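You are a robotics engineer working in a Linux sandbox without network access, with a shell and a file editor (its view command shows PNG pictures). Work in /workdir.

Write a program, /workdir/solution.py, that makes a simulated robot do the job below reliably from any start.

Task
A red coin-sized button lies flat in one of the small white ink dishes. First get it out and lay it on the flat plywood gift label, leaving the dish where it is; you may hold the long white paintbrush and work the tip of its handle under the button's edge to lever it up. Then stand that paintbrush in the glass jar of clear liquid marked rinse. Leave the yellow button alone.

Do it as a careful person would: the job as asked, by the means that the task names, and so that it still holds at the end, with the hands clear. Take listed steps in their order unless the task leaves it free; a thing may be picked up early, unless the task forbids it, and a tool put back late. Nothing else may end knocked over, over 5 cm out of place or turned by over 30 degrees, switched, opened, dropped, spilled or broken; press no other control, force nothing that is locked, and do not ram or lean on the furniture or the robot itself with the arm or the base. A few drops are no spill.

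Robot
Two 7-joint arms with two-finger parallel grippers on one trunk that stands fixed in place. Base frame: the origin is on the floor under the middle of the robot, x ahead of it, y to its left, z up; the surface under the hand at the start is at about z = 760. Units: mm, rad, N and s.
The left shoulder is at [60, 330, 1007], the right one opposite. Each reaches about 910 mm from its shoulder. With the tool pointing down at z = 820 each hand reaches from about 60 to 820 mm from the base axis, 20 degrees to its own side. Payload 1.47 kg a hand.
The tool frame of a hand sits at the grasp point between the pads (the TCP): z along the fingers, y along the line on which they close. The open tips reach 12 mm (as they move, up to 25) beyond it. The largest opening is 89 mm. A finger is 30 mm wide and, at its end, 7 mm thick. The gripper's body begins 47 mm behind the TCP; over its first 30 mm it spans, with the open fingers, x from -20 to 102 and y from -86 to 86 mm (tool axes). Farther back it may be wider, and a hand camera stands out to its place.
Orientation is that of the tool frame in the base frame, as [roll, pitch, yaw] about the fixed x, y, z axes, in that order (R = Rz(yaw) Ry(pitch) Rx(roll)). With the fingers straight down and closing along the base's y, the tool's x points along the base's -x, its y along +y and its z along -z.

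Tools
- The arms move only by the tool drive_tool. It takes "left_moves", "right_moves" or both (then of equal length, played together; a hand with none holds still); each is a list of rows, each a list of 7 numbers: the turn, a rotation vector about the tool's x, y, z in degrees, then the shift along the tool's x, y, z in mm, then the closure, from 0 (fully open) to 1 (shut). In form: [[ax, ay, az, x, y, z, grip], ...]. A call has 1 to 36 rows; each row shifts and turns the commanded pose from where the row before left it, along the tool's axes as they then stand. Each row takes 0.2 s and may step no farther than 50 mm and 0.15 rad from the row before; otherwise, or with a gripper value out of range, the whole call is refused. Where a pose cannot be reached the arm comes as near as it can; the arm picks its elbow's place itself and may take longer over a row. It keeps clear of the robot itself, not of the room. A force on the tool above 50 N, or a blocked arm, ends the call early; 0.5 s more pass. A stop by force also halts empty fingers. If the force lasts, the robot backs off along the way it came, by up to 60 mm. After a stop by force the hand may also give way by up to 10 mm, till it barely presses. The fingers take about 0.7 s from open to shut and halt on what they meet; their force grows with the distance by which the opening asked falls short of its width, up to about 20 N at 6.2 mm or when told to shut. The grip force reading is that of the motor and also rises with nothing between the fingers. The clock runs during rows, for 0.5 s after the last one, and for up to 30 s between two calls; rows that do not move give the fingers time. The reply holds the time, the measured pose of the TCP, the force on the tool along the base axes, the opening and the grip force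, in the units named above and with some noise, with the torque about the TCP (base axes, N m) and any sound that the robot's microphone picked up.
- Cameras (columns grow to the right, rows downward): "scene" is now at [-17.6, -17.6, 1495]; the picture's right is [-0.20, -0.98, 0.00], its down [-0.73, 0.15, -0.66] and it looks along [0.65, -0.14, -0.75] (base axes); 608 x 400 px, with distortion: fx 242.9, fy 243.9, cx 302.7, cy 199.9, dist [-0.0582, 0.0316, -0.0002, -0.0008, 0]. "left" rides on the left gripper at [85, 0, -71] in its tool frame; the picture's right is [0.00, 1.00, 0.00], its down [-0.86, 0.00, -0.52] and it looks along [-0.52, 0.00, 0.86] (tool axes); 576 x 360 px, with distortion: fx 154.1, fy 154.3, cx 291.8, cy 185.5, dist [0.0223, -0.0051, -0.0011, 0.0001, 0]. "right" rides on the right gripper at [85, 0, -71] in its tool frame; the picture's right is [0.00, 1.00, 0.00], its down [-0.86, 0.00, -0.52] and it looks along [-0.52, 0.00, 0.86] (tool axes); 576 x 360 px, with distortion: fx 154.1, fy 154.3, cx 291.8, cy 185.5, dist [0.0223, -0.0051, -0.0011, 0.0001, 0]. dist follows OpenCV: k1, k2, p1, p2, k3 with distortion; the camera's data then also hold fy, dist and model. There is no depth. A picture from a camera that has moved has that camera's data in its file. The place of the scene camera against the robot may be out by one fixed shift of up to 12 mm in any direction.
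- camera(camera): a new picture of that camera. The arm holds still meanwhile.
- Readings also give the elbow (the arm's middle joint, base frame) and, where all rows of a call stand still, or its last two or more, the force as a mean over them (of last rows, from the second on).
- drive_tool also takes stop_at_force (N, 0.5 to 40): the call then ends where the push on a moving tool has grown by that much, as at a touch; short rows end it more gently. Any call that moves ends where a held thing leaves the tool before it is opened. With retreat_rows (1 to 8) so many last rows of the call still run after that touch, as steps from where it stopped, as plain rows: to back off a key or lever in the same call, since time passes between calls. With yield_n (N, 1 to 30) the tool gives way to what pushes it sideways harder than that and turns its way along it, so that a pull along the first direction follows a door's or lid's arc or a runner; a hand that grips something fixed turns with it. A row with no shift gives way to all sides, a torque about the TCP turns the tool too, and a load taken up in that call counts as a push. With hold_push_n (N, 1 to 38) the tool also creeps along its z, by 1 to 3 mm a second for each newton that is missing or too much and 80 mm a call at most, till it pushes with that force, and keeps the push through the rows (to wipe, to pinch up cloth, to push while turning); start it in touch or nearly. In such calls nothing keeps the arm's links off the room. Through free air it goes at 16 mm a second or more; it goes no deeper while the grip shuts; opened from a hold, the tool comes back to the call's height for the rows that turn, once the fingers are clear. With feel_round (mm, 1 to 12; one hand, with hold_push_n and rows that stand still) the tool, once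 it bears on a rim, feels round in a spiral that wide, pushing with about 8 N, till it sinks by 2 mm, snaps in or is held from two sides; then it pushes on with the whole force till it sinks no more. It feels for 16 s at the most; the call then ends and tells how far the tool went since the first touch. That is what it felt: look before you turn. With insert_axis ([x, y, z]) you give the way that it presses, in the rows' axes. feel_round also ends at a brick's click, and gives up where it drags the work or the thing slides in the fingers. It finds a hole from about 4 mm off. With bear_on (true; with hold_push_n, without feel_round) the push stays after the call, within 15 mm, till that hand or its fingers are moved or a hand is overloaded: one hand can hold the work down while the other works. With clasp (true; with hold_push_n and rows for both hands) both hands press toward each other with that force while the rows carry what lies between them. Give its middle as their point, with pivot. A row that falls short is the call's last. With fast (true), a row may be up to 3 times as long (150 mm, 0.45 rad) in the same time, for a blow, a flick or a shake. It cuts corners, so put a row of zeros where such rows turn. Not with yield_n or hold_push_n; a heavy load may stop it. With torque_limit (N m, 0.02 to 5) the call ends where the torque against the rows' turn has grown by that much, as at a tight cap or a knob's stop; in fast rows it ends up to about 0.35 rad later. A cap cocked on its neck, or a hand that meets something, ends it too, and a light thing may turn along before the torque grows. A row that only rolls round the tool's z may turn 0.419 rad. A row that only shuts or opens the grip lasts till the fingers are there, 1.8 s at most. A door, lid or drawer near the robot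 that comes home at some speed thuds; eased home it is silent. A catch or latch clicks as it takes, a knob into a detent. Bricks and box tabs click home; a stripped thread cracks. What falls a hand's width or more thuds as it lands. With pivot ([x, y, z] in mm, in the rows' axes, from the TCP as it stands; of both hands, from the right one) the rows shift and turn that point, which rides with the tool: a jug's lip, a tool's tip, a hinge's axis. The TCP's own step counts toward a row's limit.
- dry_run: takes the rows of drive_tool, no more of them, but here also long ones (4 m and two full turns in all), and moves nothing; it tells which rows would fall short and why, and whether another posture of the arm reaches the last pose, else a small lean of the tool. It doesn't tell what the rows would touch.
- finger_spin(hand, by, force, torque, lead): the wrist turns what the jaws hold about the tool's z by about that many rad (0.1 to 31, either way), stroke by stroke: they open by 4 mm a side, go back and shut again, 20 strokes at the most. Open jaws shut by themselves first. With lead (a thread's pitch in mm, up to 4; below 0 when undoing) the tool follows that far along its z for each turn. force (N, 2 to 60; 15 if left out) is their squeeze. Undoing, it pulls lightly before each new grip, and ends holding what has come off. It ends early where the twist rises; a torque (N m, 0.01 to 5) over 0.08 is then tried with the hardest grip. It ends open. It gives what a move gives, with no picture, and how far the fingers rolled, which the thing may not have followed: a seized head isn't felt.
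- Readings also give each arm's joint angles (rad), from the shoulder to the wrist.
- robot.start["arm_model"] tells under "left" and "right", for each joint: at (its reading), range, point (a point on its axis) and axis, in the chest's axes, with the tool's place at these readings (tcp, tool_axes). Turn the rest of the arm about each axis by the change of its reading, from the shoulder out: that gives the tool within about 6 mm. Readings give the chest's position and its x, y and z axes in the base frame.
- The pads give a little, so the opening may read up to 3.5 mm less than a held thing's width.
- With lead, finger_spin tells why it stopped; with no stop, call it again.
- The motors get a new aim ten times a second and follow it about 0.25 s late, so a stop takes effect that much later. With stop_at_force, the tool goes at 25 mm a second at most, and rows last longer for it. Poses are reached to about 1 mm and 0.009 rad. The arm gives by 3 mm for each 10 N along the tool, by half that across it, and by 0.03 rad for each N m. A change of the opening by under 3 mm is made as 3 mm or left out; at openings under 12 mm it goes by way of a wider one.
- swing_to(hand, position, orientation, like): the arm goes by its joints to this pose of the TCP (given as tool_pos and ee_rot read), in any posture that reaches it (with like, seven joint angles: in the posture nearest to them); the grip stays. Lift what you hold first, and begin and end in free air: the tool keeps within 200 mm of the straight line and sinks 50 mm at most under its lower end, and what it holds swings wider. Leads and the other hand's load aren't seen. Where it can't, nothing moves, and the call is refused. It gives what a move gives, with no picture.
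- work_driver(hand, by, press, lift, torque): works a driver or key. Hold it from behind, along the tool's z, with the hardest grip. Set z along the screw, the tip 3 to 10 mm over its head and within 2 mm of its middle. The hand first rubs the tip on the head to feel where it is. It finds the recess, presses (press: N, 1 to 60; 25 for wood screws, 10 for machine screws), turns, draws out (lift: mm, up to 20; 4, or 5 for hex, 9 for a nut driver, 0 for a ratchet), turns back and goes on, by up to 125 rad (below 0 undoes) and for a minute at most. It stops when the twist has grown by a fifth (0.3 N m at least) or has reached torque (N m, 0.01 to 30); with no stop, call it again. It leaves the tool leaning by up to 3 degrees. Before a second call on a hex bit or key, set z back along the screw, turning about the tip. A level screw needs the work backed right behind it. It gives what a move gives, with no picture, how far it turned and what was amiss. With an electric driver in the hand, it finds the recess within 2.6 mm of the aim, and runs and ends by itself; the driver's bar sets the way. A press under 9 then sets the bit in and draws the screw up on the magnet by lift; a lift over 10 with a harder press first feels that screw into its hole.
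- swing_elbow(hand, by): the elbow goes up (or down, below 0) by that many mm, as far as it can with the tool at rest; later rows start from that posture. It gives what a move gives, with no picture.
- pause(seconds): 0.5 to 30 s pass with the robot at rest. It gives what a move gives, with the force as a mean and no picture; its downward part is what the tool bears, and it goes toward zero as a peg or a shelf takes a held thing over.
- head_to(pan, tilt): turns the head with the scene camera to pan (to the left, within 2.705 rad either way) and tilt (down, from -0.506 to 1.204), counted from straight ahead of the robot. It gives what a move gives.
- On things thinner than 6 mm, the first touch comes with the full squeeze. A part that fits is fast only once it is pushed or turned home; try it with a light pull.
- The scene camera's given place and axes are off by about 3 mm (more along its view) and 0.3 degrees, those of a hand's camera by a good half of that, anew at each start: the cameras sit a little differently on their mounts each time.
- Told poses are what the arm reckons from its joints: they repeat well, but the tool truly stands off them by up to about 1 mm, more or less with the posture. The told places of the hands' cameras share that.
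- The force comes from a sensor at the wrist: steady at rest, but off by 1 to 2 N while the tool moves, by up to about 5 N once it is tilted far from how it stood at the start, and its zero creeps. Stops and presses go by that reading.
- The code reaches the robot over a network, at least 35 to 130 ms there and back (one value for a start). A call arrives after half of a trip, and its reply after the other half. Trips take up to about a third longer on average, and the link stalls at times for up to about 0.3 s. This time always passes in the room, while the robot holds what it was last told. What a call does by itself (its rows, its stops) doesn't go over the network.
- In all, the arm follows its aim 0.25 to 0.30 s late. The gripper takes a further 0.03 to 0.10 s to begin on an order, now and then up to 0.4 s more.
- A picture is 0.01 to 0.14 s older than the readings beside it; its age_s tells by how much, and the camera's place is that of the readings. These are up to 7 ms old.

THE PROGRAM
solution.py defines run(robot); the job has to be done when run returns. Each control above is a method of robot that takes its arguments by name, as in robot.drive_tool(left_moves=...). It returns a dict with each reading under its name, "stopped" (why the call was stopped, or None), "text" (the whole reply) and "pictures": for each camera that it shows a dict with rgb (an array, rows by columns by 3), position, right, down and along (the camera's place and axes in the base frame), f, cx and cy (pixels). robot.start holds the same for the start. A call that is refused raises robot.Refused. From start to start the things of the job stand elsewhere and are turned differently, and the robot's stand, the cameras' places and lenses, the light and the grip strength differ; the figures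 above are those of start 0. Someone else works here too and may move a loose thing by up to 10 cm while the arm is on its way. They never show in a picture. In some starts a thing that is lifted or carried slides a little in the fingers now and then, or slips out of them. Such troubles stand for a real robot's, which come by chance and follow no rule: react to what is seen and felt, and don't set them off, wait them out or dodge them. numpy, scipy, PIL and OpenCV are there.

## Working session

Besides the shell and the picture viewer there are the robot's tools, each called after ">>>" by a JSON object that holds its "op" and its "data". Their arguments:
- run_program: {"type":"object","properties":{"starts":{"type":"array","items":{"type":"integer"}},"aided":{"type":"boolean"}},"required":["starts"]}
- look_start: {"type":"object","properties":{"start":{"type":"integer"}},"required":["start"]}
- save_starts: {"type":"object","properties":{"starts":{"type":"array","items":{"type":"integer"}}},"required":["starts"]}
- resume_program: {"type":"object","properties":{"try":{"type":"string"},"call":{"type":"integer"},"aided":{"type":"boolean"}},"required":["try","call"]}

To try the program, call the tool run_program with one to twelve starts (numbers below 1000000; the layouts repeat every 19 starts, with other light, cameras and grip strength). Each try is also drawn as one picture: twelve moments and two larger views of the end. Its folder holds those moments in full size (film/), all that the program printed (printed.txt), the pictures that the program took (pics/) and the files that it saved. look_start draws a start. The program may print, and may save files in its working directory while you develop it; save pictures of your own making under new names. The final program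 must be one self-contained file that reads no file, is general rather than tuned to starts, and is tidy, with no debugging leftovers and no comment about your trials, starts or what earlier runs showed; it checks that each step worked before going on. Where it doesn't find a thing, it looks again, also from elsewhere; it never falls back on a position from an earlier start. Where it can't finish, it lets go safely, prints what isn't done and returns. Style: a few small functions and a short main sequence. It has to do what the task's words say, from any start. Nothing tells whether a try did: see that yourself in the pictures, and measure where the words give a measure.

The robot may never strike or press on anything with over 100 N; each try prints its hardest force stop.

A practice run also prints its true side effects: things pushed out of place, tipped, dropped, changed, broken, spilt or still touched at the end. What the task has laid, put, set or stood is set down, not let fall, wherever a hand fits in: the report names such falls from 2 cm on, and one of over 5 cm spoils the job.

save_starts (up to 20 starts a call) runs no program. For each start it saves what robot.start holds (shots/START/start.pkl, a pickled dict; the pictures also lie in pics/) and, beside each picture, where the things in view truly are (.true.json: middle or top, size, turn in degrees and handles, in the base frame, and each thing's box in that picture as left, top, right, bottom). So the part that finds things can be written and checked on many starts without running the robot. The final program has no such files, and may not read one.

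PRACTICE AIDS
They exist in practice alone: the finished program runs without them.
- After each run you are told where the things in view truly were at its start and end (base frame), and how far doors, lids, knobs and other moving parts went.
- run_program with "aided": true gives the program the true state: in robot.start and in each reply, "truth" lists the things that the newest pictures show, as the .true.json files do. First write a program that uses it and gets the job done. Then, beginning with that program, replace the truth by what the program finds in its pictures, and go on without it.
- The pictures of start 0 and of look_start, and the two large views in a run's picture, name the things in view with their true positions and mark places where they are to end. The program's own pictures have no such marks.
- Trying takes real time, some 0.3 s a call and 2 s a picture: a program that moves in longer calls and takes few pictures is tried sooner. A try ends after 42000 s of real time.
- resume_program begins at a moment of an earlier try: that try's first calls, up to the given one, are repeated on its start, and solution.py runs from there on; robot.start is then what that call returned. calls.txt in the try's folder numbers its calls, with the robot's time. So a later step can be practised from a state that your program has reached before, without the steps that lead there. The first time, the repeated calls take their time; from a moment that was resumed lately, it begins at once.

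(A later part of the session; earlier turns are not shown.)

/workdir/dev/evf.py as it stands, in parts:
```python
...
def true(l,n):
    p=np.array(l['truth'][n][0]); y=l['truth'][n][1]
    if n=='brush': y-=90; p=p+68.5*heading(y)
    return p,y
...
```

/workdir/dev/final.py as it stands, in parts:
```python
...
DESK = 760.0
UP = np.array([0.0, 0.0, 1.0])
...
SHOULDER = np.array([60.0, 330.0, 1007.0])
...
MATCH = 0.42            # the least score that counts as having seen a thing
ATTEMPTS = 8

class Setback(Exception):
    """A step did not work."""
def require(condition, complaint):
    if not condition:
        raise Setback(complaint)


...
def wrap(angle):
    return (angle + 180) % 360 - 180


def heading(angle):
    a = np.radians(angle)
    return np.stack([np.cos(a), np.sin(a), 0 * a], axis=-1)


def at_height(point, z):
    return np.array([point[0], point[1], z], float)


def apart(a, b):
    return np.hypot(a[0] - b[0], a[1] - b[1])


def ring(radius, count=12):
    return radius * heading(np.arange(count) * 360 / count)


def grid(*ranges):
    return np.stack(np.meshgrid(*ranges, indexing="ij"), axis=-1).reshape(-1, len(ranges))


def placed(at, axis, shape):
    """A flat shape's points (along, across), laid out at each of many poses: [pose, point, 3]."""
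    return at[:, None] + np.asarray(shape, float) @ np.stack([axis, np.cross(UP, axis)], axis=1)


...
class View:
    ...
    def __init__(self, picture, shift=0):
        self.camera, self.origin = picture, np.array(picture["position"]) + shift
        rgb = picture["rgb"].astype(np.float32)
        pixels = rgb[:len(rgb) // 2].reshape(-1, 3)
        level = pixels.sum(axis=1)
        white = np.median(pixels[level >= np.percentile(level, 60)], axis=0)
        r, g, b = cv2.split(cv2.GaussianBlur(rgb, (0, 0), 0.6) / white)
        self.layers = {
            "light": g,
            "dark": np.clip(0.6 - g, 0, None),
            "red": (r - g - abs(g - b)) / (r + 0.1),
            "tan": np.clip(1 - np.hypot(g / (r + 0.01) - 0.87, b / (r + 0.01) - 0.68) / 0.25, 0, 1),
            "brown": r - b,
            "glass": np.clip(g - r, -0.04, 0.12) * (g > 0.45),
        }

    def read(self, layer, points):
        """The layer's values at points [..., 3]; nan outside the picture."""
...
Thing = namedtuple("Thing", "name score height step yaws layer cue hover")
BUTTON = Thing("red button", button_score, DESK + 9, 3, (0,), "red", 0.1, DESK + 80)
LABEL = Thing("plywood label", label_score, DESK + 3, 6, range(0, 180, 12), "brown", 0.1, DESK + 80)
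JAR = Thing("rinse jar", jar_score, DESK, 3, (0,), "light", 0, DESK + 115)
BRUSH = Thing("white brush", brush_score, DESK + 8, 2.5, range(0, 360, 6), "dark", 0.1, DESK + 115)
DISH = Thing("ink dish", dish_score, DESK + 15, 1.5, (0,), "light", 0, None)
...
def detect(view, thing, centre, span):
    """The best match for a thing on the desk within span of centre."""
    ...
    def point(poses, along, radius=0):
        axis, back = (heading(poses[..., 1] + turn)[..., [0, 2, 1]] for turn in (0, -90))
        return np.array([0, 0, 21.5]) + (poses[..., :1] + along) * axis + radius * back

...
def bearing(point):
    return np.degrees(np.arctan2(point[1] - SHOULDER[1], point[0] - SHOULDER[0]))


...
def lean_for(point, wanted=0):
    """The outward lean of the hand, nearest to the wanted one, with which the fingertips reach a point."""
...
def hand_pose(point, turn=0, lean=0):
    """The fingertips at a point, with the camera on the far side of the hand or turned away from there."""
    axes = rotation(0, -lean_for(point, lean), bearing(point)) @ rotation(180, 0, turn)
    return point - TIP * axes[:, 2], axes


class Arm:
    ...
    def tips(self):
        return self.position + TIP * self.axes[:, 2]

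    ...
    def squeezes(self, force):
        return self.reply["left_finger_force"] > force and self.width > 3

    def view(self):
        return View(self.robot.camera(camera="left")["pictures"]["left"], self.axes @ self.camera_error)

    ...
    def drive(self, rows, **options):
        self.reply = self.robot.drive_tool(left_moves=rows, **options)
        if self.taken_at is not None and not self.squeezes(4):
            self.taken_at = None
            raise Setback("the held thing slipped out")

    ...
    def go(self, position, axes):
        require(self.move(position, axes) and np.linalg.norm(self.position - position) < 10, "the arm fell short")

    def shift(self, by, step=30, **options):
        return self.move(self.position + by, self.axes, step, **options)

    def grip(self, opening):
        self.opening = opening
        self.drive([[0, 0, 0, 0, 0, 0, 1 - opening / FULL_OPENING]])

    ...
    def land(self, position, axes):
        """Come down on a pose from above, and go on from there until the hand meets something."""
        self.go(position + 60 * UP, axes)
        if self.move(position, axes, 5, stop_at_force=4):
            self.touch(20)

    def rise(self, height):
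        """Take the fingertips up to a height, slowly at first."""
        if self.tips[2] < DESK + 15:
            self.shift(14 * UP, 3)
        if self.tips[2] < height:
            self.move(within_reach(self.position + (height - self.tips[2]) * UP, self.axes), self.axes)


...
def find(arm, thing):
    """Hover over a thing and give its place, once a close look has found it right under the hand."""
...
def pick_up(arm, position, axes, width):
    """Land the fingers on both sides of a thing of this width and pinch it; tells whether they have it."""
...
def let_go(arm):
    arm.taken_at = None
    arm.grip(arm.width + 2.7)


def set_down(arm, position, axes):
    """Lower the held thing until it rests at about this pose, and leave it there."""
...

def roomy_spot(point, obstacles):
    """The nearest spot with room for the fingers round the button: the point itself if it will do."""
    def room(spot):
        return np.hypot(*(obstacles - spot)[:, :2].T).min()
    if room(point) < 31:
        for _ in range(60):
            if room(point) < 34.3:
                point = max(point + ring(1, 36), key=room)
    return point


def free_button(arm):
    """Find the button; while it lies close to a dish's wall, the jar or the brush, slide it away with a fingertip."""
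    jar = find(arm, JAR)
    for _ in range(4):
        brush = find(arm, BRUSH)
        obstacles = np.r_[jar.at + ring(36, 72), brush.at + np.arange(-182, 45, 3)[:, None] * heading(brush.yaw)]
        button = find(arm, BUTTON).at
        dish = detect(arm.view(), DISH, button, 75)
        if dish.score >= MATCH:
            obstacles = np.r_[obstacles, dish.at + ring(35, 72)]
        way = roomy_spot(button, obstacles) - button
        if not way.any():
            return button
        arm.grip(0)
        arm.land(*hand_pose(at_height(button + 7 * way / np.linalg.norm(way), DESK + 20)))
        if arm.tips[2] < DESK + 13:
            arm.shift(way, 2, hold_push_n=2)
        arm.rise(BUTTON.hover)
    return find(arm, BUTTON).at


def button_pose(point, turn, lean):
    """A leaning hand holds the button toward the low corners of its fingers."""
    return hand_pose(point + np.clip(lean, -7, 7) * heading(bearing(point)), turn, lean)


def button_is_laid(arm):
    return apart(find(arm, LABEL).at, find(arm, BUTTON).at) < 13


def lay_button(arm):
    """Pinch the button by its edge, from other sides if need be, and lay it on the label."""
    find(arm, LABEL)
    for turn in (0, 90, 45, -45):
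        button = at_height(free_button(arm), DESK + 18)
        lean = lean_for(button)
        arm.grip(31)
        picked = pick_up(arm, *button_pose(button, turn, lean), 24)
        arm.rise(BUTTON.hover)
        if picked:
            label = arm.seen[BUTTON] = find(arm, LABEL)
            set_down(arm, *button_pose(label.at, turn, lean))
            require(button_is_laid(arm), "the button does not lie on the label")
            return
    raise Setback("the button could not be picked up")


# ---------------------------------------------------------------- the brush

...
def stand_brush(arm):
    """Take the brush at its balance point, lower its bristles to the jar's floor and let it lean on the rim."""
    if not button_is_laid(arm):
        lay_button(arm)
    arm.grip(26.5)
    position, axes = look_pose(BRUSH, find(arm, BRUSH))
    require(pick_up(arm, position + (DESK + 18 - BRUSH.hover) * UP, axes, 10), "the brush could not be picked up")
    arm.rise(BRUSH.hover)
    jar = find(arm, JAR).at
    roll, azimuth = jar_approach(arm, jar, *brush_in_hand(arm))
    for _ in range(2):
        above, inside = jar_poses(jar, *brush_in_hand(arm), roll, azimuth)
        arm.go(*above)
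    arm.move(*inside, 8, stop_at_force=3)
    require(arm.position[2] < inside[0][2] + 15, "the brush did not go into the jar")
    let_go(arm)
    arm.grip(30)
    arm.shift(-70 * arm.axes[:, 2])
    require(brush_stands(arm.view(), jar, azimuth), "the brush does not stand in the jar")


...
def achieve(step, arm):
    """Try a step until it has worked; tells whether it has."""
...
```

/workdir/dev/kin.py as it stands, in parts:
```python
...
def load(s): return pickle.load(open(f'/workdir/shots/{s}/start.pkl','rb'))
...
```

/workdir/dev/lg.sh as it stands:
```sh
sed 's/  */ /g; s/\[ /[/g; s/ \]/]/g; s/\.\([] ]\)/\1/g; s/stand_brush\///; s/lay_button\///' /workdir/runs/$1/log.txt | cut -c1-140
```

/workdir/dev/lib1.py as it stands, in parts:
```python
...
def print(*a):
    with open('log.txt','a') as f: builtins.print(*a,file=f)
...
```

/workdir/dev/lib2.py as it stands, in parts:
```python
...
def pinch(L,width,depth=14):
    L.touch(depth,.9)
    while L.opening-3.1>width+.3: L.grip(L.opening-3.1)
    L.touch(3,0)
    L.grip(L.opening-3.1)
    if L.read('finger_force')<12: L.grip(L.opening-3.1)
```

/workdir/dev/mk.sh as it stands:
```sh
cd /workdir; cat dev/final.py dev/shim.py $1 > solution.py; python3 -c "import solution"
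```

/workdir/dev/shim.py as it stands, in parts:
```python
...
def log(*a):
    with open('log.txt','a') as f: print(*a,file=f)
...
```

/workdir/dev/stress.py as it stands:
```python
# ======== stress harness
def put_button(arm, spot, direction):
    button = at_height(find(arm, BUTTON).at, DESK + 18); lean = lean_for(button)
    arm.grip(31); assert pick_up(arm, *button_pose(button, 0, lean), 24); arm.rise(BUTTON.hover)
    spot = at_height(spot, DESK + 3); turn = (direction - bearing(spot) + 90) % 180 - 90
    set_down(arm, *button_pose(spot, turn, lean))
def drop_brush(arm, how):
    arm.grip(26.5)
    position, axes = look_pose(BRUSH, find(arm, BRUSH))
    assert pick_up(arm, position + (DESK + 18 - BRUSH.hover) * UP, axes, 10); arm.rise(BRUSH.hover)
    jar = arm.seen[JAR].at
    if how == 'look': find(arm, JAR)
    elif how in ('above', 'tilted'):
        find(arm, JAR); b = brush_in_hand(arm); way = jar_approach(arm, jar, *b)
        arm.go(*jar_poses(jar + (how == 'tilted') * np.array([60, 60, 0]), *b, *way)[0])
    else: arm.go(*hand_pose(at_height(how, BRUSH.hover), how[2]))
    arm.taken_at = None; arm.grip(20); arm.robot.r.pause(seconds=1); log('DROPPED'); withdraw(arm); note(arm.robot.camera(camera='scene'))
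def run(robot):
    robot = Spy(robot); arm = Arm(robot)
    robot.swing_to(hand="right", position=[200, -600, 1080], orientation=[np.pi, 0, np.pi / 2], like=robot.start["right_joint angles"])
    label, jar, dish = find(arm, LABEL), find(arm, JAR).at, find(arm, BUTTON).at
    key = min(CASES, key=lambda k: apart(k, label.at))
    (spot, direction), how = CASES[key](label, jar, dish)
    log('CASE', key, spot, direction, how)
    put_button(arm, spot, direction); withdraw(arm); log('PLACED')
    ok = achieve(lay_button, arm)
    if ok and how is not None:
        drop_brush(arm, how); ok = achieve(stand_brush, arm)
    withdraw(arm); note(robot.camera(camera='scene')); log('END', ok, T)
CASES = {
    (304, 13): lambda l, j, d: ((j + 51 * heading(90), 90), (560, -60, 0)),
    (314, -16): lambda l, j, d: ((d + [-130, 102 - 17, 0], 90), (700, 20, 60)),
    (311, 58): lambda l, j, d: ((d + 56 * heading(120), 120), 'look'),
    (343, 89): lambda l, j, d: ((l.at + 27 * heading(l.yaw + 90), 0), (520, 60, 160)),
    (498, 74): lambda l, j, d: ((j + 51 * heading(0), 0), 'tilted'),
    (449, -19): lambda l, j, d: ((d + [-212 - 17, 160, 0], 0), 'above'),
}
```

```bash
cd /workdir && python3 - <<'E'
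p='dev/final.py'; s=open(p).read()
def rep(a,b):
    global s
    assert s.count(a)==1,a
    s=s.replace(a,b)
rep('''            "brown": r - b,
''','''            "brown": r - b,
            "pink": r - g,
''')
rep('''def roomy_spot(point, obstacles):''','''def walls(view, button):
    """Points on a dish's wall near the button, or else on the pink stamping platform if that stands beside it."""
    dish = detect(view, DISH, button, 75)
    if dish.score >= MATCH:
        return dish.at + ring(35, 72)
    around = at_height(button, DESK + 16) + np.concatenate([ring(radius, 36) for radius in (21, 25, 29)])
    pink = view.read("pink", around) > 0.18
    return around[pink & (pink.mean() < 0.5)]


def roomy_spot(point, obstacles):''')
a=s.index('def free_button'); b=s.index('def button_pose')
s=s[:a]+'''def slide(arm, button, way):
    """Drag the button along under the shut fingertips, which keep inside its outline at the back and the sides."""
    direction = np.degrees(np.arctan2(way[1], way[0]))
    turn = wrap(2 * (direction - bearing(button))) / 2
    arm.grip(0)
    arm.land(*hand_pose(at_height(button + 7 * heading(direction), DESK + 20), turn))
    if arm.tips[2] < DESK + 13:
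        arm.shift(way, 2, hold_push_n=2)
    arm.rise(BUTTON.hover)


def free_button(arm):
    """Find the button, and slide it into the open while a wall, the jar or the brush hems it in."""
    jar = find(arm, JAR).at + ring(36, 72)
    for _ in range(4):
        brush = find(arm, BRUSH)
        shaft = brush.at + np.arange(-182, 45, 3)[:, None] * heading(brush.yaw)
        button = find(arm, BUTTON).at
        way = roomy_spot(button, np.r_[jar, shaft, walls(arm.view(), button)]) - button
        if not way.any():
            return button
        slide(arm, button, way)
    return find(arm, BUTTON).at


'''+s[b:]
rep('''def button_is_laid(arm):
    return apart(find(arm, LABEL).at, find(arm, BUTTON).at) < 13


''','')
rep('''require(button_is_laid(arm), "the button does not lie on the label")''','''require(apart(find(arm, LABEL).at, find(arm, BUTTON).at) < 13, "the button does not lie on the label")''')
rep('''    if not button_is_laid(arm):
        lay_button(arm)
''','')
open(p,'w').write(s)

p='dev/stress.py'; s=open(p).read()
a=s.index('def put_button'); b=s.index('def drop_brush')
s=s[:a]+'''def put_button(arm, spot, direction, drop=None):
    button = at_height(free_button(arm), DESK + 18); lean = lean_for(button)
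    arm.grip(31); require(pick_up(arm, *button_pose(button, 0, lean), 24), 'miss'); arm.rise(BUTTON.hover)
    spot = at_height(spot, DESK + 3); turn = (direction - bearing(spot) + 90) % 180 - 90
    if drop:
        arm.go(*button_pose(spot + 70 * UP, turn, lean)); arm.go(*button_pose(at_height(spot, DESK + drop), turn, lean)); let_go(arm)
    else: set_down(arm, *button_pose(spot, turn, lean))
'''+s[b:]
s=s.replace("(spot, direction), how = CASES","place, how = CASES").replace("log('CASE', key, spot, direction, how)","log('CASE', key, place, how)").replace("put_button(arm, spot, direction); withdraw","achieve(lambda arm: put_button(arm, *place), arm); withdraw")
s=s[:s.index('CASES = {')]+'''CASES = {
    (304, 13): lambda l, j, d: ((d + 52 * heading(227), 137, 20), None),
    (314, -16): lambda l, j, d: ((d + [-130, 102 - 13, 0], 90, 19), None),
    (311, 58): lambda l, j, d: ((d + 19 * heading(60), 60, 19), None),
    (343, 89): lambda l, j, d: ((l.at + 29 * heading(l.yaw + 90), 0, 8), None),
    (498, 74): lambda l, j, d: ((d + 29 * heading(180), 0, 20), None),
    (449, -19): lambda l, j, d: ((d + [-212 - 13, 130, 0], 0, 24), None),
}
'''
open(p,'w').write(s)
E
sh dev/mk.sh dev/stress.py
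```

```text
(no output)
```

>>> {"op": "run_program", "data": {"starts": [38,39,40,22,49,51], "aided": true}}

```text
start 38: the program ran to its end; ended at 485 s after 297 calls; force stops 0; side effects: none; picture: runs/013_start38/film.png
truly, at the start (base frame, mm): red two-hole button middle [749.0, 84.0, 768.0], turned -90.0 degrees; plywood gift label middle [304.0, 13.0, 761.0], turned 20.0 degrees; white filbert brush middle [711.0, 28.0, 767.0], turned 47.0 degrees; rinse jar middle [349.0, -199.0, 792.0], turned -13.0 degrees; sponge middle [620.0, 580.0, 776.0]; yellow two-hole button middle [400.0, -50.0, 762.0], turned -90.0 degrees; thanks stamp middle [770.0, 510.0, 795.0], turned -90.0 degrees
truly, at the end (base frame, mm): red two-hole button middle [307.0, 17.0, 765.0], turned -128.0 degrees; plywood gift label middle [304.0, 13.0, 761.0], turned 20.0 degrees; rinse jar middle [349.0, -199.0, 792.0], turned -13.0 degrees; yellow two-hole button middle [400.0, -50.0, 762.0], turned -90.0 degrees
truly, parts that move: platform lid turns from 0 (shut) to 172 (open) degrees: -0.2 at the start, -0.2 to -0.2 on the way, -0.2 at the end
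Setback: the held thing slipped out.
Setback: the button could not be picked up.

start 39: the program ran to its end; ended at 378 s after 242 calls; force stops 0; side effects: none; picture: runs/013_start39/film.png
truly, at the start (base frame, mm): red two-hole button middle [749.0, 34.0, 768.0], turned -90.0 degrees; plywood gift label middle [314.0, -16.0, 761.0], turned 45.0 degrees; white filbert brush middle [711.0, -23.0, 767.0], turned 47.0 degrees; rinse jar middle [489.0, -179.0, 792.0], turned -84.0 degrees; platform lid middle [611.0, 229.0, 774.0], turned to -0.2 degrees (shut 0.0, open 172.0); stamping platform middle [612.0, 231.0, 769.0], turned -90.0 degrees; yellow two-hole button middle [400.0, -100.0, 762.0], turned -90.0 degrees; dish of thinned peach ink middle [749.0, 34.0, 769.0], turned -90.0 degrees; black ink cube lid middle [750.0, 210.0, 776.0], turned -90.0 degrees; black ink cube middle [750.0, 210.0, 768.0], turned -90.0 degrees; three-colour ink swatch middle [782.0, 115.0, 761.0], its own corners [[750.0, 146.0, 760.0], [750.0, 83.0, 762.0], [813.0, 83.0, 762.0], [813.0, 146.0, 760.0]], 100% lying open
truly, at the end (base frame, mm): red two-hole button middle [313.0, -14.0, 765.0], turned 10.0 degrees; plywood gift label middle [314.0, -16.0, 761.0], turned 45.0 degrees; rinse jar middle [489.0, -179.0, 792.0], turned -84.0 degrees; yellow two-hole button middle [400.0, -100.0, 762.0], turned -90.0 degrees
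truly, parts that move: platform lid turns from 0 (shut) to 172 (open) degrees: -0.2 at the start, -0.2 to -0.2 on the way, -0.2 at the end; ink pad lid turns from 0 (shut) to 180 (open) degrees: 180 at the start, 180 to 180 on the way, 180 at the end
Setback: the held thing slipped out.
Setback: the arm fell short.
Setback: the button could not be picked up.

start 40: the program ran to its end; ended at 137 s after 89 calls; force stops 0; side effects: none; picture: runs/013_start40/film.png
truly, at the start (base frame, mm): red two-hole button middle [699.0, 34.0, 768.0], turned -90.0 degrees; plywood gift label middle [311.0, 58.0, 761.0], turned -14.0 degrees; white filbert brush middle [661.0, -23.0, 767.0], turned 47.0 degrees; rinse jar middle [501.0, -38.0, 792.0], turned 70.0 degrees; yellow two-hole button middle [350.0, -100.0, 762.0], turned -90.0 degrees; platform lid middle [561.0, 229.0, 774.0], turned to -0.2 degrees (shut 0.0, open 172.0); stamping platform middle [562.0, 231.0, 769.0], turned -90.0 degrees; stained paper towel middle [708.0, -102.0, 762.0], its own corners [[562.0, -14.0, 762.0], [570.0, -203.0, 762.0], [854.0, -191.0, 762.0], [847.0, -2.0, 762.0]], 100% lying open; rose ink cap middle [766.0, -257.0, 843.0], turned -90.0 degrees; craft mat middle [711.0, -105.0, 761.0], turned -90.0 degrees; white card middle [712.0, -99.0, 763.0], its own corners [[659.0, -29.0, 762.0], [658.0, -169.0, 763.0], [766.0, -169.0, 763.0], [767.0, -30.0, 763.0]], 100% lying open; spray pump middle [760.0, -323.0, 858.0], slid to -0.0 (shut 0.0, open 6.0); unglazed tile coaster middle [540.0, -435.0, 764.0], turned -90.0 degrees; black ink cube lid middle [700.0, 210.0, 776.0], turned -90.0 degrees; black ink cube middle [700.0, 210.0, 768.0], turned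 -90.0 degrees; rose ink bottle middle [766.0, -257.0, 811.0], turned -90.0 degrees
truly, at the end (base frame, mm): red two-hole button middle [312.0, 59.0, 765.0], turned -28.0 degrees; plywood gift label middle [311.0, 58.0, 761.0], turned -14.0 degrees; white filbert brush middle [661.0, -23.0, 767.0], turned 47.0 degrees; rinse jar middle [501.0, -38.0, 792.0], turned 70.0 degrees; yellow two-hole button middle [350.0, -100.0, 762.0], turned -90.0 degrees; platform lid middle [561.0, 229.0, 774.0], turned to -0.2 degrees (shut 0.0, open 172.0); stamping platform middle [562.0, 231.0, 769.0], turned -90.0 degrees
truly, parts that move: platform lid turns from 0 (shut) to 172 (open) degrees: -0.2 at the start, -0.2 to -0.2 on the way, -0.2 at the end; spray pump slides from 0 (shut) to 6 (open) mm: -0 at the start, -0 to -0 on the way, -0 at the end

start 22: the program ran to its end; ended at 113 s after 78 calls; force stops 0; side effects: none; picture: runs/013_start22/film.png
truly, at the start (base frame, mm): red two-hole button middle [749.0, 84.0, 768.0], turned -90.0 degrees; plywood gift label middle [343.0, 89.0, 761.0], turned 37.0 degrees; white filbert brush middle [711.0, 28.0, 767.0], turned 47.0 degrees; rinse jar middle [472.0, -100.0, 792.0], turned 122.0 degrees; platform lid middle [611.0, 279.0, 774.0], turned to -0.2 degrees (shut 0.0, open 172.0); stamping platform middle [612.0, 281.0, 769.0], turned -90.0 degrees; yellow two-hole button middle [400.0, -50.0, 762.0], turned -90.0 degrees; black ink cube lid middle [750.0, 260.0, 776.0], turned -90.0 degrees; black ink cube middle [750.0, 260.0, 768.0], turned -90.0 degrees
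truly, at the end (base frame, mm): red two-hole button middle [342.0, 90.0, 765.0], turned -73.0 degrees; plywood gift label middle [343.0, 89.0, 761.0], turned 37.0 degrees; white filbert brush middle [711.0, 28.0, 767.0], turned 47.0 degrees; rinse jar middle [472.0, -100.0, 792.0], turned 122.0 degrees; yellow two-hole button middle [400.0, -50.0, 762.0], turned -90.0 degrees; platform lid middle [611.0, 279.0, 774.0], turned to -0.2 degrees (shut 0.0, open 172.0); stamping platform middle [612.0, 281.0, 769.0], turned -90.0 degrees
truly, parts that move: platform lid turns from 0 (shut) to 172 (open) degrees: -0.2 at the start, -0.2 to -0.2 on the way, -0.2 at the end

start 49: the program ran to its end; ended at 179 s after 124 calls; force stops 0; side effects: none; picture: runs/013_start49/film.png
truly, at the start (base frame, mm): red two-hole button middle [749.0, 134.0, 768.0], turned -90.0 degrees; plywood gift label middle [498.0, 74.0, 761.0], turned 158.0 degrees; white filbert brush middle [711.0, 77.0, 767.0], turned 47.0 degrees; rinse jar middle [320.0, 58.0, 792.0], turned -28.0 degrees; yellow two-hole button middle [400.0, 0.0, 762.0], turned -90.0 degrees; platform lid middle [611.0, 329.0, 774.0], turned to -0.2 degrees (shut 0.0, open 172.0); stamping platform middle [612.0, 331.0, 769.0], turned -90.0 degrees; unglazed tile coaster middle [590.0, -335.0, 764.0], turned -90.0 degrees
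truly, at the end (base frame, mm): red two-hole button middle [498.0, 76.0, 765.0], turned -92.0 degrees; plywood gift label middle [498.0, 74.0, 761.0], turned 158.0 degrees; white filbert brush middle [711.0, 77.0, 767.0], turned 47.0 degrees; rinse jar middle [320.0, 58.0, 792.0], turned -28.0 degrees; yellow two-hole button middle [400.0, 0.0, 762.0], turned -90.0 degrees; dish of thinned peach ink middle [749.0, 134.0, 769.0], turned -90.0 degrees; platform lid middle [611.0, 329.0, 774.0], turned to -0.2 degrees (shut 0.0, open 172.0); stained paper towel middle [758.0, -2.0, 762.0], its own corners [[612.0, 86.0, 762.0], [620.0, -103.0, 762.0], [905.0, -91.0, 762.0], [897.0, 98.0, 762.0]], 100% lying open; white card middle [762.0, 1.0, 763.0], its own corners [[709.0, 71.0, 762.0], [708.0, -69.0, 763.0], [816.0, -69.0, 763.0], [817.0, 70.0, 763.0]], 100% lying open; craft mat middle [761.0, -5.0, 761.0], turned -90.0 degrees; stamping platform middle [612.0, 331.0, 769.0], turned -90.0 degrees; three-colour ink swatch middle [782.0, 215.0, 761.0], its own corners [[750.0, 246.0, 760.0], [750.0, 183.0, 762.0], [813.0, 183.0, 762.0], [813.0, 246.0, 760.0]], 100% lying open; black ink cube lid middle [750.0, 310.0, 776.0], turned -90.0 degrees; black ink cube middle [750.0, 310.0, 768.0], turned -90.0 degrees; rose ink cap middle [816.0, -157.0, 843.0], turned -90.0 degrees; dish of thinned rose ink middle [843.0, 131.0, 769.0], turned -90.0 degrees
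truly, parts that move: platform lid turns from 0 (shut) to 172 (open) degrees: -0.2 at the start, -0.2 to -0.2 on the way, -0.2 at the end; spray pump slides from 0 (shut) to 6 (open) mm: -0 at the start, -0 to -0 on the way, -0 at the end

start 51: the program ran to its end; ended at 991 s after 665 calls; force stops 0; side effects: none; picture: runs/013_start51/film.png
truly, at the start (base frame, mm): red two-hole button middle [699.0, 84.0, 768.0], turned -90.0 degrees; plywood gift label middle [449.0, -19.0, 761.0], turned 32.0 degrees; white filbert brush middle [661.0, 27.0, 767.0], turned 47.0 degrees; rinse jar middle [392.0, 111.0, 792.0], turned 170.0 degrees; yellow two-hole button middle [350.0, -50.0, 762.0], turned -90.0 degrees; platform lid middle [561.0, 279.0, 774.0], turned to -0.2 degrees (shut 0.0, open 172.0); stamping platform middle [562.0, 281.0, 769.0], turned -90.0 degrees
truly, at the end (base frame, mm): red two-hole button middle [448.0, 0.0, 762.0], turned 55.0 degrees; plywood gift label middle [461.0, -36.0, 761.0], turned 31.0 degrees; white filbert brush middle [661.0, 27.0, 767.0], turned 47.0 degrees; rinse jar middle [392.0, 111.0, 792.0], turned 170.0 degrees; yellow two-hole button middle [350.0, -50.0, 762.0], turned -90.0 degrees; dish of thinned peach ink middle [699.0, 84.0, 769.0], turned -90.0 degrees; stained paper towel middle [708.0, -52.0, 762.0], its own corners [[562.0, 36.0, 762.0], [570.0, -153.0, 762.0], [854.0, -141.0, 762.0], [847.0, 48.0, 762.0]], 100% lying open; white card middle [712.0, -49.0, 763.0], its own corners [[659.0, 21.0, 762.0], [658.0, -119.0, 763.0], [766.0, -119.0, 763.0], [767.0, 20.0, 763.0]], 100% lying open; craft mat middle [711.0, -55.0, 761.0], turned -90.0 degrees; platform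 lid middle [561.0, 279.0, 774.0], turned to -0.2 degrees (shut 0.0, open 172.0); stamping platform middle [562.0, 281.0, 769.0], turned -90.0 degrees; rose ink cap middle [766.0, -207.0, 843.0], turned -90.0 degrees; three-colour ink swatch middle [732.0, 165.0, 761.0], its own corners [[700.0, 196.0, 760.0], [700.0, 133.0, 762.0], [763.0, 133.0, 762.0], [763.0, 196.0, 760.0]], 100% lying open; dish of thinned rose ink middle [793.0, 81.0, 769.0], turned -90.0 degrees; black ink cube lid middle [700.0, 260.0, 776.0], turned -90.0 degrees
truly, parts that move: platform lid turns from 0 (shut) to 172 (open) degrees: -0.2 at the start, -0.2 to -0.2 on the way, -0.2 at the end; ink pad lid turns from 0 (shut) to 180 (open) degrees: 180 at the start, 180 to 180 on the way, 180 at the end
Setback: the held thing slipped out.
Setback: the button could not be picked up.
Setback: the button could not be picked up.
Setback: the button could not be picked up.
Setback: the button could not be picked up.
Setback: the button could not be picked up.
Setback: the button could not be picked up.
Setback: the button could not be picked up.
```

```bash
cd /workdir && f() { sh dev/lg.sh $1 | sed -n '/PLACED/,$p' | grep -E "land/touch|^ T|slide \[|slide/land \[.*TOUCH|pick_up/land .*TOUCH|SETBACK|the held|SEE btn 130 (0\.[4-9]|1)" | sed 's/free_button\///; s/ F \[.*\]//; s/pick_up\/land/PL/; s/slide\/land/SL/' | uniq | cut -c1-95; }; echo 51; f 013_start51 | head -64
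```

```text
51
 SEE btn 130 0.95 [471.7 213.3] 0 err [-3.3 1.3]
 T btn([553, 257, 778], -76, 0)
56 80.3 SL/touch [464.8 214.6 800.4] [180 0 -5] w 0.0 20.1 TOUCH
 SEE btn 130 0.69 [554.5 262.1] 0 err [1.5 5.1]
 SEE btn 130 0.56 [549.4 258.2] 0 err [-3.6 1.2]
68 96.0 PL/touch [548.7 258.2 801.1] [-180 0 -8] w 30.8 0.2 TOUCH
 T btn([553, 258, 778], -76, 0)
 T btn([553, 257, 841], -76, 0)
75 104.9 find [475.8 51.5 865.4] [-180 0 -33] w 21.2 0.1 stopped in row 8 (left hand): the held
 T btn([421, 21, 762], 49, 180)
 SEE btn 130 1.12 [425.2 18.5] 0 err [4.2 -2.5]
95 139.5 PL/touch [425.5 17.7 788.3] [180 0 -40] w 31.3 0.1 TOUCH
 T btn([422, 21, 762], 49, 180) label([449, -19, 762], 32, 0)
 T label([449, -19, 761], 32, 0)
 T btn([419, 19, 762], 49, 180)
 T btn([418, 17, 762], 49, 180)
 SEE btn 130 1.13 [421.7 15.1] 0 err [3.7 -1.9]
115 170.0 PL/touch [421.5 15 788.2] [180 0 49] w 30.8 0.1 TOUCH
 T btn([420, 16, 762], 49, 180)
 SEE btn 130 1.11 [423.4 13] 0 err [3.4 -3]
135 199.7 PL/touch [423.8 11.9 788.4] [-180 0 4] w 30.8 0.1 TOUCH
 T btn([420, 14, 762], 49, 180)
 T btn([420, 13, 762], 49, 180)
 SEE btn 130 1.14 [424 10.3] 0 err [4 -2.7]
155 229.5 PL/touch [424.8 10.1 788.3] [-180 0 -86] w 30.8 0.2 TOUCH
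 T btn([421, 13, 762], 49, 180)
 T btn([422, 13, 762], 49, 180)
 T btn([424, 13, 762], 49, 180)
 T btn([425, 13, 762], 49, 180)
 T btn([424, 13, 762], 49, 180)
 SEE btn 130 1.13 [428.1 10.2] 0 err [4.1 -2.8]
178 261.5 PL/touch [428.5 9.7 788.3] [-180 0 -41] w 30.8 0.0 TOUCH
 T btn([425, 13, 762], 49, 180)
 T btn([425, 14, 764], 49, 169)
 T btn([425, 14, 762], 49, 180)
 SEE btn 130 1.12 [428.8 11] 0 err [3.8 -3]
198 291.0 PL/touch [428.8 10.6 788.1] [-180 0 49] w 31.3 0.1 TOUCH
 T btn([425, 13, 762], 49, 180)
 T btn([426, 12, 762], 49, 180)
 T btn([427, 11, 762], 49, 180)
 SEE btn 130 1.14 [430.3 8.8] 0 err [3.3 -2.2]
218 320.5 PL/touch [430.8 8.5 788.3] [-180 0 4] w 31.3 0.0 TOUCH
 T btn([427, 10, 762], 49, 180) label([450, -20, 761], 32, 0)
 T btn([427, 9, 762], 49, 180) label([450, -20, 761], 33, 0)
 SEE btn 130 1.12 [430.5 6.8] 0 err [3.5 -2.2]
238 350.2 PL/touch [430.7 6.8 788.2] [-180 0 -86] w 31.5 0.1 TOUCH
 T btn([429, 9, 762], 49, 180) label([450, -21, 761], 33, 0)
 T btn([430, 9, 762], 49, 180) label([451, -21, 761], 33, 0)
 T label([451, -21, 761], 32, 0)
 SEE btn 130 1.12 [433.5 6.8] 0 err [3.5 -2.2]
261 383.5 PL/touch [432.4 6.6 788.4] [-180 0 -41] w 30.4 0.1 TOUCH
 T btn([429, 7, 762], 49, 180) label([452, -22, 761], 33, 0)
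 T btn([429, 8, 762], 49, 180)
 T btn([428, 7, 762], 49, 179)
 T btn([428, 7, 762], 49, 180)
 SEE btn 130 1.11 [431.8 4.6] 0 err [3.8 -2.4]
281 414.7 PL/touch [431.5 4.2 788.1] [180 0 49] w 30.8 0.0 TOUCH
 T btn([429, 6, 762], 49, 180) label([452, -23, 761], 33, 0)
 T btn([428, 7, 762], 49, 180)
 SEE btn 130 1.12 [431.9 4.7] 0 err [3.9 -2.3]
301 446.5 PL/touch [431.4 4.7 788.1] [180 0 4] w 30.8 0.0 TOUCH
 T btn([428, 5, 762], 50, 180)
 T label([452, -24, 761], 33, 0)
 SEE btn 130 1.1 [431.9 2.5] 0 err [3.9 -2.5]
```

```bash
cd /workdir && f() { sh dev/lg.sh $1 | sed -n '/PLACED/,$p' | grep -E "land/touch|^ T|slide \[|slide/land \[.*TOUCH|pick_up/land .*TOUCH|SETBACK|the held" | sed 's/free_button\///; s/ F \[.*\]//; s/pick_up\/land/PL/; s/slide\/land/SL/' | uniq | cut -c1-85; }; echo 38; sh dev/lg.sh 013_start38 | grep -B8 PLACED | grep " T " | tail -1;  f 013_start38 | head -30; echo 39;  sh dev/lg.sh 013_start39 | grep -B3 "fell short" | cut -c1-130; f 013_start39 | head -24
```

```text
38
 T btn([711, 51, 764], -95, 1)
88 143.2 SL/touch [708.8 55.5 791.7] [180 0 -57] w 0.0 22.3 TOUCH
89 149.6 slide [677.6 105.4 789.5] [180 0 -57] w 0.0 22.9 
 T btn([711, 51, 764], -96, 1) dish([729, 118, 769], -105, 0)
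100 167.1 SL/touch [720.7 51.1 789.4] [180 0 -1] w 0.0 22.0 TOUCH
 T btn([711, 51, 764], -96, 0)
101 170.3 slide [730 56.5 789.3] [180 0 -1] w 0.0 21.9 
 T btn([720, 57, 763], -96, 0)
 T btn([716, 57, 764], -96, 0)
112 188.8 SL/touch [725.8 54.6 789.6] [-180 0 -19] w 0.0 22.6 TOUCH
 T btn([716, 57, 763], -96, 0)
113 191.6 slide [730.7 54 789.7] [-180 0 -19] w 0.0 21.7 
 T btn([721, 56, 763], -96, 0)
 T btn([719, 56, 764], -96, 0)
124 210.6 SL/touch [728 53.3 789.9] [180 -1 -20] w 0.0 22.2 TOUCH
 T btn([719, 56, 763], -96, 0)
125 213.1 slide [735.4 51 789.9] [-180 -2 -20] w 0.0 21.9 
 T btn([726, 54, 763], -97, 0)
 T btn([724, 55, 764], -97, 0)
133 225.1 PL/touch [726.7 55.2 799.1] [-180 -1 -22] w 30.7 0.0 TOUCH
153 257.7 SL/touch [732.3 52.5 790] [-180 -2 -27] w 0.0 21.7 TOUCH
 T btn([724, 55, 763], -97, 0)
154 259.7 slide [738.8 48.7 790] [-180 -3 -27] w 0.0 22.0 
 T btn([729, 52, 763], -97, 0)
 T btn([727, 54, 764], -97, 0)
165 278.7 SL/touch [736 51.6 790] [-180 -3 -23] w 0.0 21.8 TOUCH
 T btn([727, 54, 763], -97, 0)
166 280.3 slide [741.4 48.9 790.1] [-180 -3 -23] w 0.0 22.2 
 T btn([729, 53, 763], -97, 0)
 T btn([726, 54, 764], -97, 0)
177 297.3 SL/touch [734.1 52 790.2] [-180 -3 -26] w 0.0 22.3 TOUCH
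39
 SEE jar 130 1.3 [489.1 -179.4] 0 err [0.1 -0.4]
38 59.7 free_button/find [614.7 -90.2 899.8] [-179 -4 -44] w 21.7 0.0 F [-0.1 0.3 0.1] stopped in row 4 (left hand): the held thin
 T btn([621, -176, 764], 79, 180)
!!! SETBACK the arm fell short
82 126.5 SL/touch [627.9 114.2 788.2] [180 0 -86] w 0.0 22.4 TOUCH
83 128.6 slide [629.1 98.6 788.1] [180 0 -86] w 0.0 22.2 
 T btn([624, 107, 762], 38, 180)
 T btn([623, 107, 762], 38, 180)
96 148.8 PL/touch [626.7 105.7 786.6] [-180 0 -21] w 30.8 0.1 TOUCH
 T btn([627, 112, 762], 38, 180) dish([749, 34, 769], -90, 0)
 T btn([626, 111, 762], 38, 180)
 T btn([626, 113, 762], 38, 180)
116 181.0 SL/touch [628.9 104.6 788.2] [-180 0 -86] w 0.0 21.6 TOUCH
117 182.2 slide [630.6 99.4 788.3] [-180 0 -86] w 0.0 22.1 
 T btn([628, 108, 762], 38, 180)
 T btn([627, 107, 762], 38, 180)
128 204.4 PL/touch [630.4 107.2 786.6] [180 0 69] w 30.8 0.0 TOUCH
 T btn([627, 107, 762], 39, 180)
 T btn([628, 107, 762], 39, 180)
 T btn([629, 107, 762], 39, 180)
 T btn([630, 107, 762], 40, 180)
 T btn([630, 107, 762], 41, 180)
 T btn([630, 107, 762], 41, 178)
 T btn([630, 107, 762], 41, 180)
148 235.6 PL/touch [633.1 106.3 786.4] [180 0 23] w 30.8 0.0 TOUCH
 T btn([630, 106, 762], 41, 180)
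 T btn([631, 106, 762], 41, 180) dish([748, 33, 769], -90, 0)
 T btn([630, 108, 762], 41, 180)
```

```bash
cd /workdir && sh dev/lg.sh 013_start39 | sed -n '/^18 /,/^39 /p' | grep -v SEE | sed 's/free_button\///' | cut -c1-100
```

```text
18 28.9 find/candidates [529.4 22.4 1036.8] [-180 -30 -33] w 88.9 0.0 F [0.9 -0.1 -0.3] 
20 33.8 find [716.1 -30.2 900.2] [-177 -10 -43] w 88.9 0.2 F [0.5 0 0.4] 
22 35.1 find [745.9 35.2 865.7] [180 -9 -23] w 88.9 0.3 F [0.3 -0.1 0.6] 
25 37.3 grip [745.9 35.7 863.2] [180 -9 -23] w 30.8 0.0 F [0.4 0.2 0.2] 
26 38.2 pick_up/land [751.6 32.8 863] [180 -9 -23] w 30.8 0.0 F [0.5 0.1 0.1] 
27 41.3 pick_up/land [751.5 32.6 801.4] [-180 -8 -23] w 30.8 0.0 F [0.6 0.2 0.2] 
28 45.5 pick_up/land/touch [751.7 32.7 792.4] [-180 -8 -23] w 30.8 0.1 F [0.5 0.3 0.3] TOUCH
 T btn([749, 34, 767], -90, 0)
29 46.3 pick_up [751.7 32.6 793.5] [-180 -8 -23] w 30.8 0.1 F [0.4 0.3 0] 
 T btn([749, 34, 768], -90, 0)
30 47.1 pick_up/grip [751.7 32.6 793.6] [-180 -8 -23] w 28.1 0.1 F [0.6 0.1 -0.1] 
31 48.4 pick_up/grip [751.7 32.6 793.5] [-180 -8 -23] w 24.7 0.0 F [0.5 0.2 0] 
32 50.1 pick_up/touch [751 33 792.6] [-180 -8 -23] w 24.7 0.0 F [0.4 0.5 0.6] TOUCH
 T btn([748, 34, 767], -90, 0) dish([748, 34, 769], -90, 0)
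33 51.4 pick_up/grip [750.9 32.9 792.8] [-180 -8 -23] w 23.9 16.5 F [0.4 0.3 0.2] 
 T btn([748, 34, 768], -90, 0)
34 53.0 rise [751.5 33 806.6] [-180 -8 -23] w 23.9 0.1 F [0.4 0.1 0] 
 T btn([749, 34, 781], -90, 0)
35 55.7 withdraw/rise [704.6 53 1040.1] [-180 -8 -23] w 23.6 16.9 F [0.6 0 0] 
 T btn([702, 54, 1015], -104, 1)
36 58.4 find [542.1 -135.2 900.7] [180 0 -44] w 23.6 16.5 F [0 0.1 0.1] 
 T btn([537, -131, 876], -124, 8)
38 59.7 find [614.7 -90.2 899.8] [-179 -4 -44] w 21.7 0.0 F [-0.1 0.3 0.1] stopped in row 4 (left ha
 T btn([621, -176, 764], 79, 180)
!!! SETBACK the arm fell short
39 61.3 withdraw/rise [600.7 -79.2 1038.3] [-179 -4 -44] w 21.7 0.0 F [0.2 0.3 -0.5] 
```

```bash
cd /workdir && cat runs/01[0-3]*/log.txt | python3 -c "
import sys,re,collections
H=collections.Counter(); L=collections.Counter()
for s in sys.stdin:
    m=re.search(r' w ([\d.]+) ([\d.]+)',s)
    if not m: continue
    w,f=float(m[1]),float(m[2])
    if f>10 and w>3: H[w]+=1
    if 'the held' in s: L[w]+=1
print('held',sorted(H.items())); print('lost',sorted(L.items()))"; sh dev/lg.sh 011_start17 | sed -n '/^5[4-9] /p;/^6[0-3] /p' | cut -c1-80; python3 - <<'E'
import json,glob
for f in glob.glob('/workdir/shots/1/pics/*.true.json'):
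    for o in json.load(open(f)):
        if o['name'] in ('craft mat','stained paper towel'): print(o['name'],o['centre'],o.get('size'),o.get('foot_top_z'))
E
```

```text
held [(9.9, 37), (10.0, 37), (10.1, 21), (10.5, 7), (23.1, 8), (23.2, 14), (23.3, 3), (23.4, 10), (23.5, 38), (23.6, 24), (23.7, 55), (23.9, 31), (24.0, 54), (24.1, 13)]
lost [(21.1, 1), (21.2, 1), (21.3, 1), (21.6, 8), (21.7, 3), (22.0, 2), (22.1, 1)]
54 85.5 pick_up [715.8 21 790.2] [-179 -5 -43] w 26.9 0.1 F [0.3 -0.3 -0.2] 
55 86.9 pick_up/grip [716.4 20.6 789.5] [-179 -5 -43] w 23.7 0.1 F [0.3 -0.4 0] 
56 88.4 pick_up/grip [716.4 20.7 789.5] [-179 -5 -43] w 20.8 0.1 F [0.3 -0.4 -0.
57 89.8 pick_up/grip [716.4 20.7 789.5] [-179 -5 -43] w 16.8 0.1 F [0.3 -0.4 0] 
58 91.3 pick_up/grip [716.4 20.7 789.5] [-179 -5 -43] w 13.6 0.0 F [0.2 -0.4 0] 
59 92.7 pick_up/grip [716.4 20.7 789.5] [-179 -5 -43] w 10.9 0.0 F [0.4 -0.4 0] 
60 94.5 pick_up/touch [716.5 20.6 788.8] [-179 -5 -43] w 10.9 0.1 F [0.5 -0.3 0.
61 95.9 pick_up/grip [716.3 20.5 788.9] [-179 -5 -43] w 9.9 18.7 F [0.4 -0.4 0] 
62 97.6 rise [716.2 20.9 802] [-179 -5 -43] w 9.9 18.7 F [-0.1 -0.4 -0.3] 
63 99.2 rise [716 21.4 900.9] [-178 -5 -43] w 9.9 18.4 F [0.2 -0.1 -0.2] Traceback (most recent call last):
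  File "<stdin>", line 4, in <module>
TypeError: string indices must be integers, not 'str'
```

```bash
cd /workdir && python3 - <<'E'
p='dev/final.py'; s=open(p).read()
def rep(a,b):
    global s
    assert s.count(a)==1,a
    s=s.replace(a,b)
rep("if self.taken_at is not None and not self.squeezes(4):","if self.taken_at is not None and not self.squeezes(4) and self.width < self.opening + 1:")
rep('button_score, DESK + 9,','button_score, DESK + 7,')
rep('''def heading(angle):''','''def direction(way):
    return np.degrees(np.arctan2(way[1], way[0]))


def heading(angle):''')
rep('''    return np.degrees(np.arctan2(point[1] - SHOULDER[1], point[0] - SHOULDER[0]))''','''    return direction(point - SHOULDER)''')
a=s.index('def roomy_spot'); b=s.index('# ---------------------------------------------------------------- the brush')
s=s[:a]+'''def footprint(sighting, along, across):
    return placed(sighting.at[None], heading(sighting.yaw)[None], grid(along, across))[0]


def room(spot, obstacles):
    return np.hypot(*(obstacles - spot)[:, :2].T).min()


def roomier_spot(spot, obstacles):
    """The spot itself if the fingers have room round a button there, or else a short way on toward more room."""
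    if room(spot, obstacles) < 31:
        for _ in range(SLIDE):
            if room(spot, obstacles) < 34.3:
                spot = max(spot + ring(1, 36), key=lambda step: room(step, obstacles))
    return spot


def slide(arm, button, way):
    """Drag the button along under the shut fingertips, which keep inside its outline at the back and the sides."""
    turn = wrap(2 * (direction(way) - bearing(button))) / 2
    arm.grip(0)
    arm.land(*hand_pose(at_height(button + 7 * heading(direction(way)), DESK + 20), turn))
    if arm.tips[2] < DESK + 13:
        arm.shift(way, 2, hold_push_n=2)
    arm.rise(BUTTON.hover)


def free_button(arm, misses):
    """Find the button; slide it on while something is in the fingers' way, or was at a missed pinch."""
    label, jar = find(arm, LABEL), find(arm, JAR)
    plywood = footprint(label, range(-45, 46, 2), range(-25, 26, 2))
    for _ in range(6):
        brush = footprint(find(arm, BRUSH), range(-182, 45, 3), [0])
        button = goal = find(arm, BUTTON).at
        obstacles = np.r_[brush, jar.at + ring(36, 72), walls(arm.view(), button)]
        if room(button, plywood) > 2:
            obstacles = np.r_[obstacles, plywood]
        if any(apart(button, miss) < SLIDE for miss in misses):
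            goal = button + SLIDE * heading(direction(label.at - button))
        goal = roomier_spot(goal, obstacles)
        if apart(goal, button) < 2.5:
            return button
        slide(arm, button, goal - button)
    return find(arm, BUTTON).at


def button_pose(point, turn, lean):
    """A leaning hand holds the button toward the low corners of its fingers."""
    return hand_pose(point + np.clip(lean, -7, 7) * heading(bearing(point)), turn, lean)


def lay_button(arm):
    """Pinch the button by its edge, from another side if need be, and lay it on the label."""
    misses = []
    for turn in (0, 0, 90):
        button = at_height(free_button(arm, misses), DESK + 18)
        lean = lean_for(button)
        arm.grip(31)
        picked = pick_up(arm, *button_pose(button, turn, lean), 24)
        arm.rise(BUTTON.hover)
        if picked:
            label = arm.seen[BUTTON] = find(arm, LABEL)
            set_down(arm, *button_pose(label.at, turn, lean))
            require(apart(find(arm, LABEL).at, find(arm, BUTTON).at) < 13, "the button does not lie on the label")
            return
        misses.append(button)
    raise Setback("the button could not be picked up")


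'''+s[b:]
rep("ATTEMPTS = 8","SLIDE = 15              # the longest way that the button is slid without a new look\nATTEMPTS = 8")
open(p,'w').write(s)

p='dev/stress.py'; s=open(p).read()
s=s.replace("free_button(arm)","free_button(arm, [])").replace("spot, direction, drop","spot, dire, drop").replace("(direction - bearing","(dire - bearing")
s=s[:s.index('CASES = {')]+'''CASES = {
    (304, 13): lambda l, j, d: ((d + 52 * heading(227), 137, 20), None),
    (314, -16): lambda l, j, d: ((d + [-130, 102 - 13, 0], 90, 19), None),
    (311, 58): lambda l, j, d: ((d + [-152, 0, 0], 0, 8), None),
    (343, 89): lambda l, j, d: ((l.at + 39 * heading(l.yaw + 90), 0, 8), None),
    (498, 74): lambda l, j, d: ((l.at + 49 * heading(l.yaw) + 10 * heading(l.yaw + 90), 0, 8), None),
    (449, -19): lambda l, j, d: ((l.at + 38 * heading(l.yaw) + 19 * heading(l.yaw + 90), 0, 8), None),
    (334, 182): lambda l, j, d: ((d + [-80, 84, 0], 0, 8), None),
}
'''
open(p,'w').write(s)
E
sh dev/mk.sh dev/stress.py; cat > dev/pl.sh <<'E'
sh /workdir/dev/lg.sh $1 | sed -n "/${2:-PLACED}/,\$p" | python3 -c "
import sys,re
T={};out=[]
for s in sys.stdin:
    if s.startswith(' T'):
        for n,p in re.findall(r'(\w+)\((\[.*?\])',s):
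            if n in T and n!='btn' and T[n]!=p: out.append(n+p)
            T[n]=p
    elif 'the held' in s or 'limit' in s: out.append('SLIP@'+s.split()[0])
    elif 'SETBACK' in s: out.append('\n'+s.strip())
    elif re.search('land(/touch)? .*TOUCH',s): out.append('\n'+s.split()[0]+' '+('slide' if 'slide' in s else 'set' if 'set_down' in s else 'pinch')+' '+' '.join(re.findall(r'\[.*?\]',s)[:2])+' btn'+T.get('btn',''))
    elif s.startswith('END'): out.append('\n'+s[:60])
print(' '.join(out).replace(', ',','))"
E
```

```text
(no output)
```

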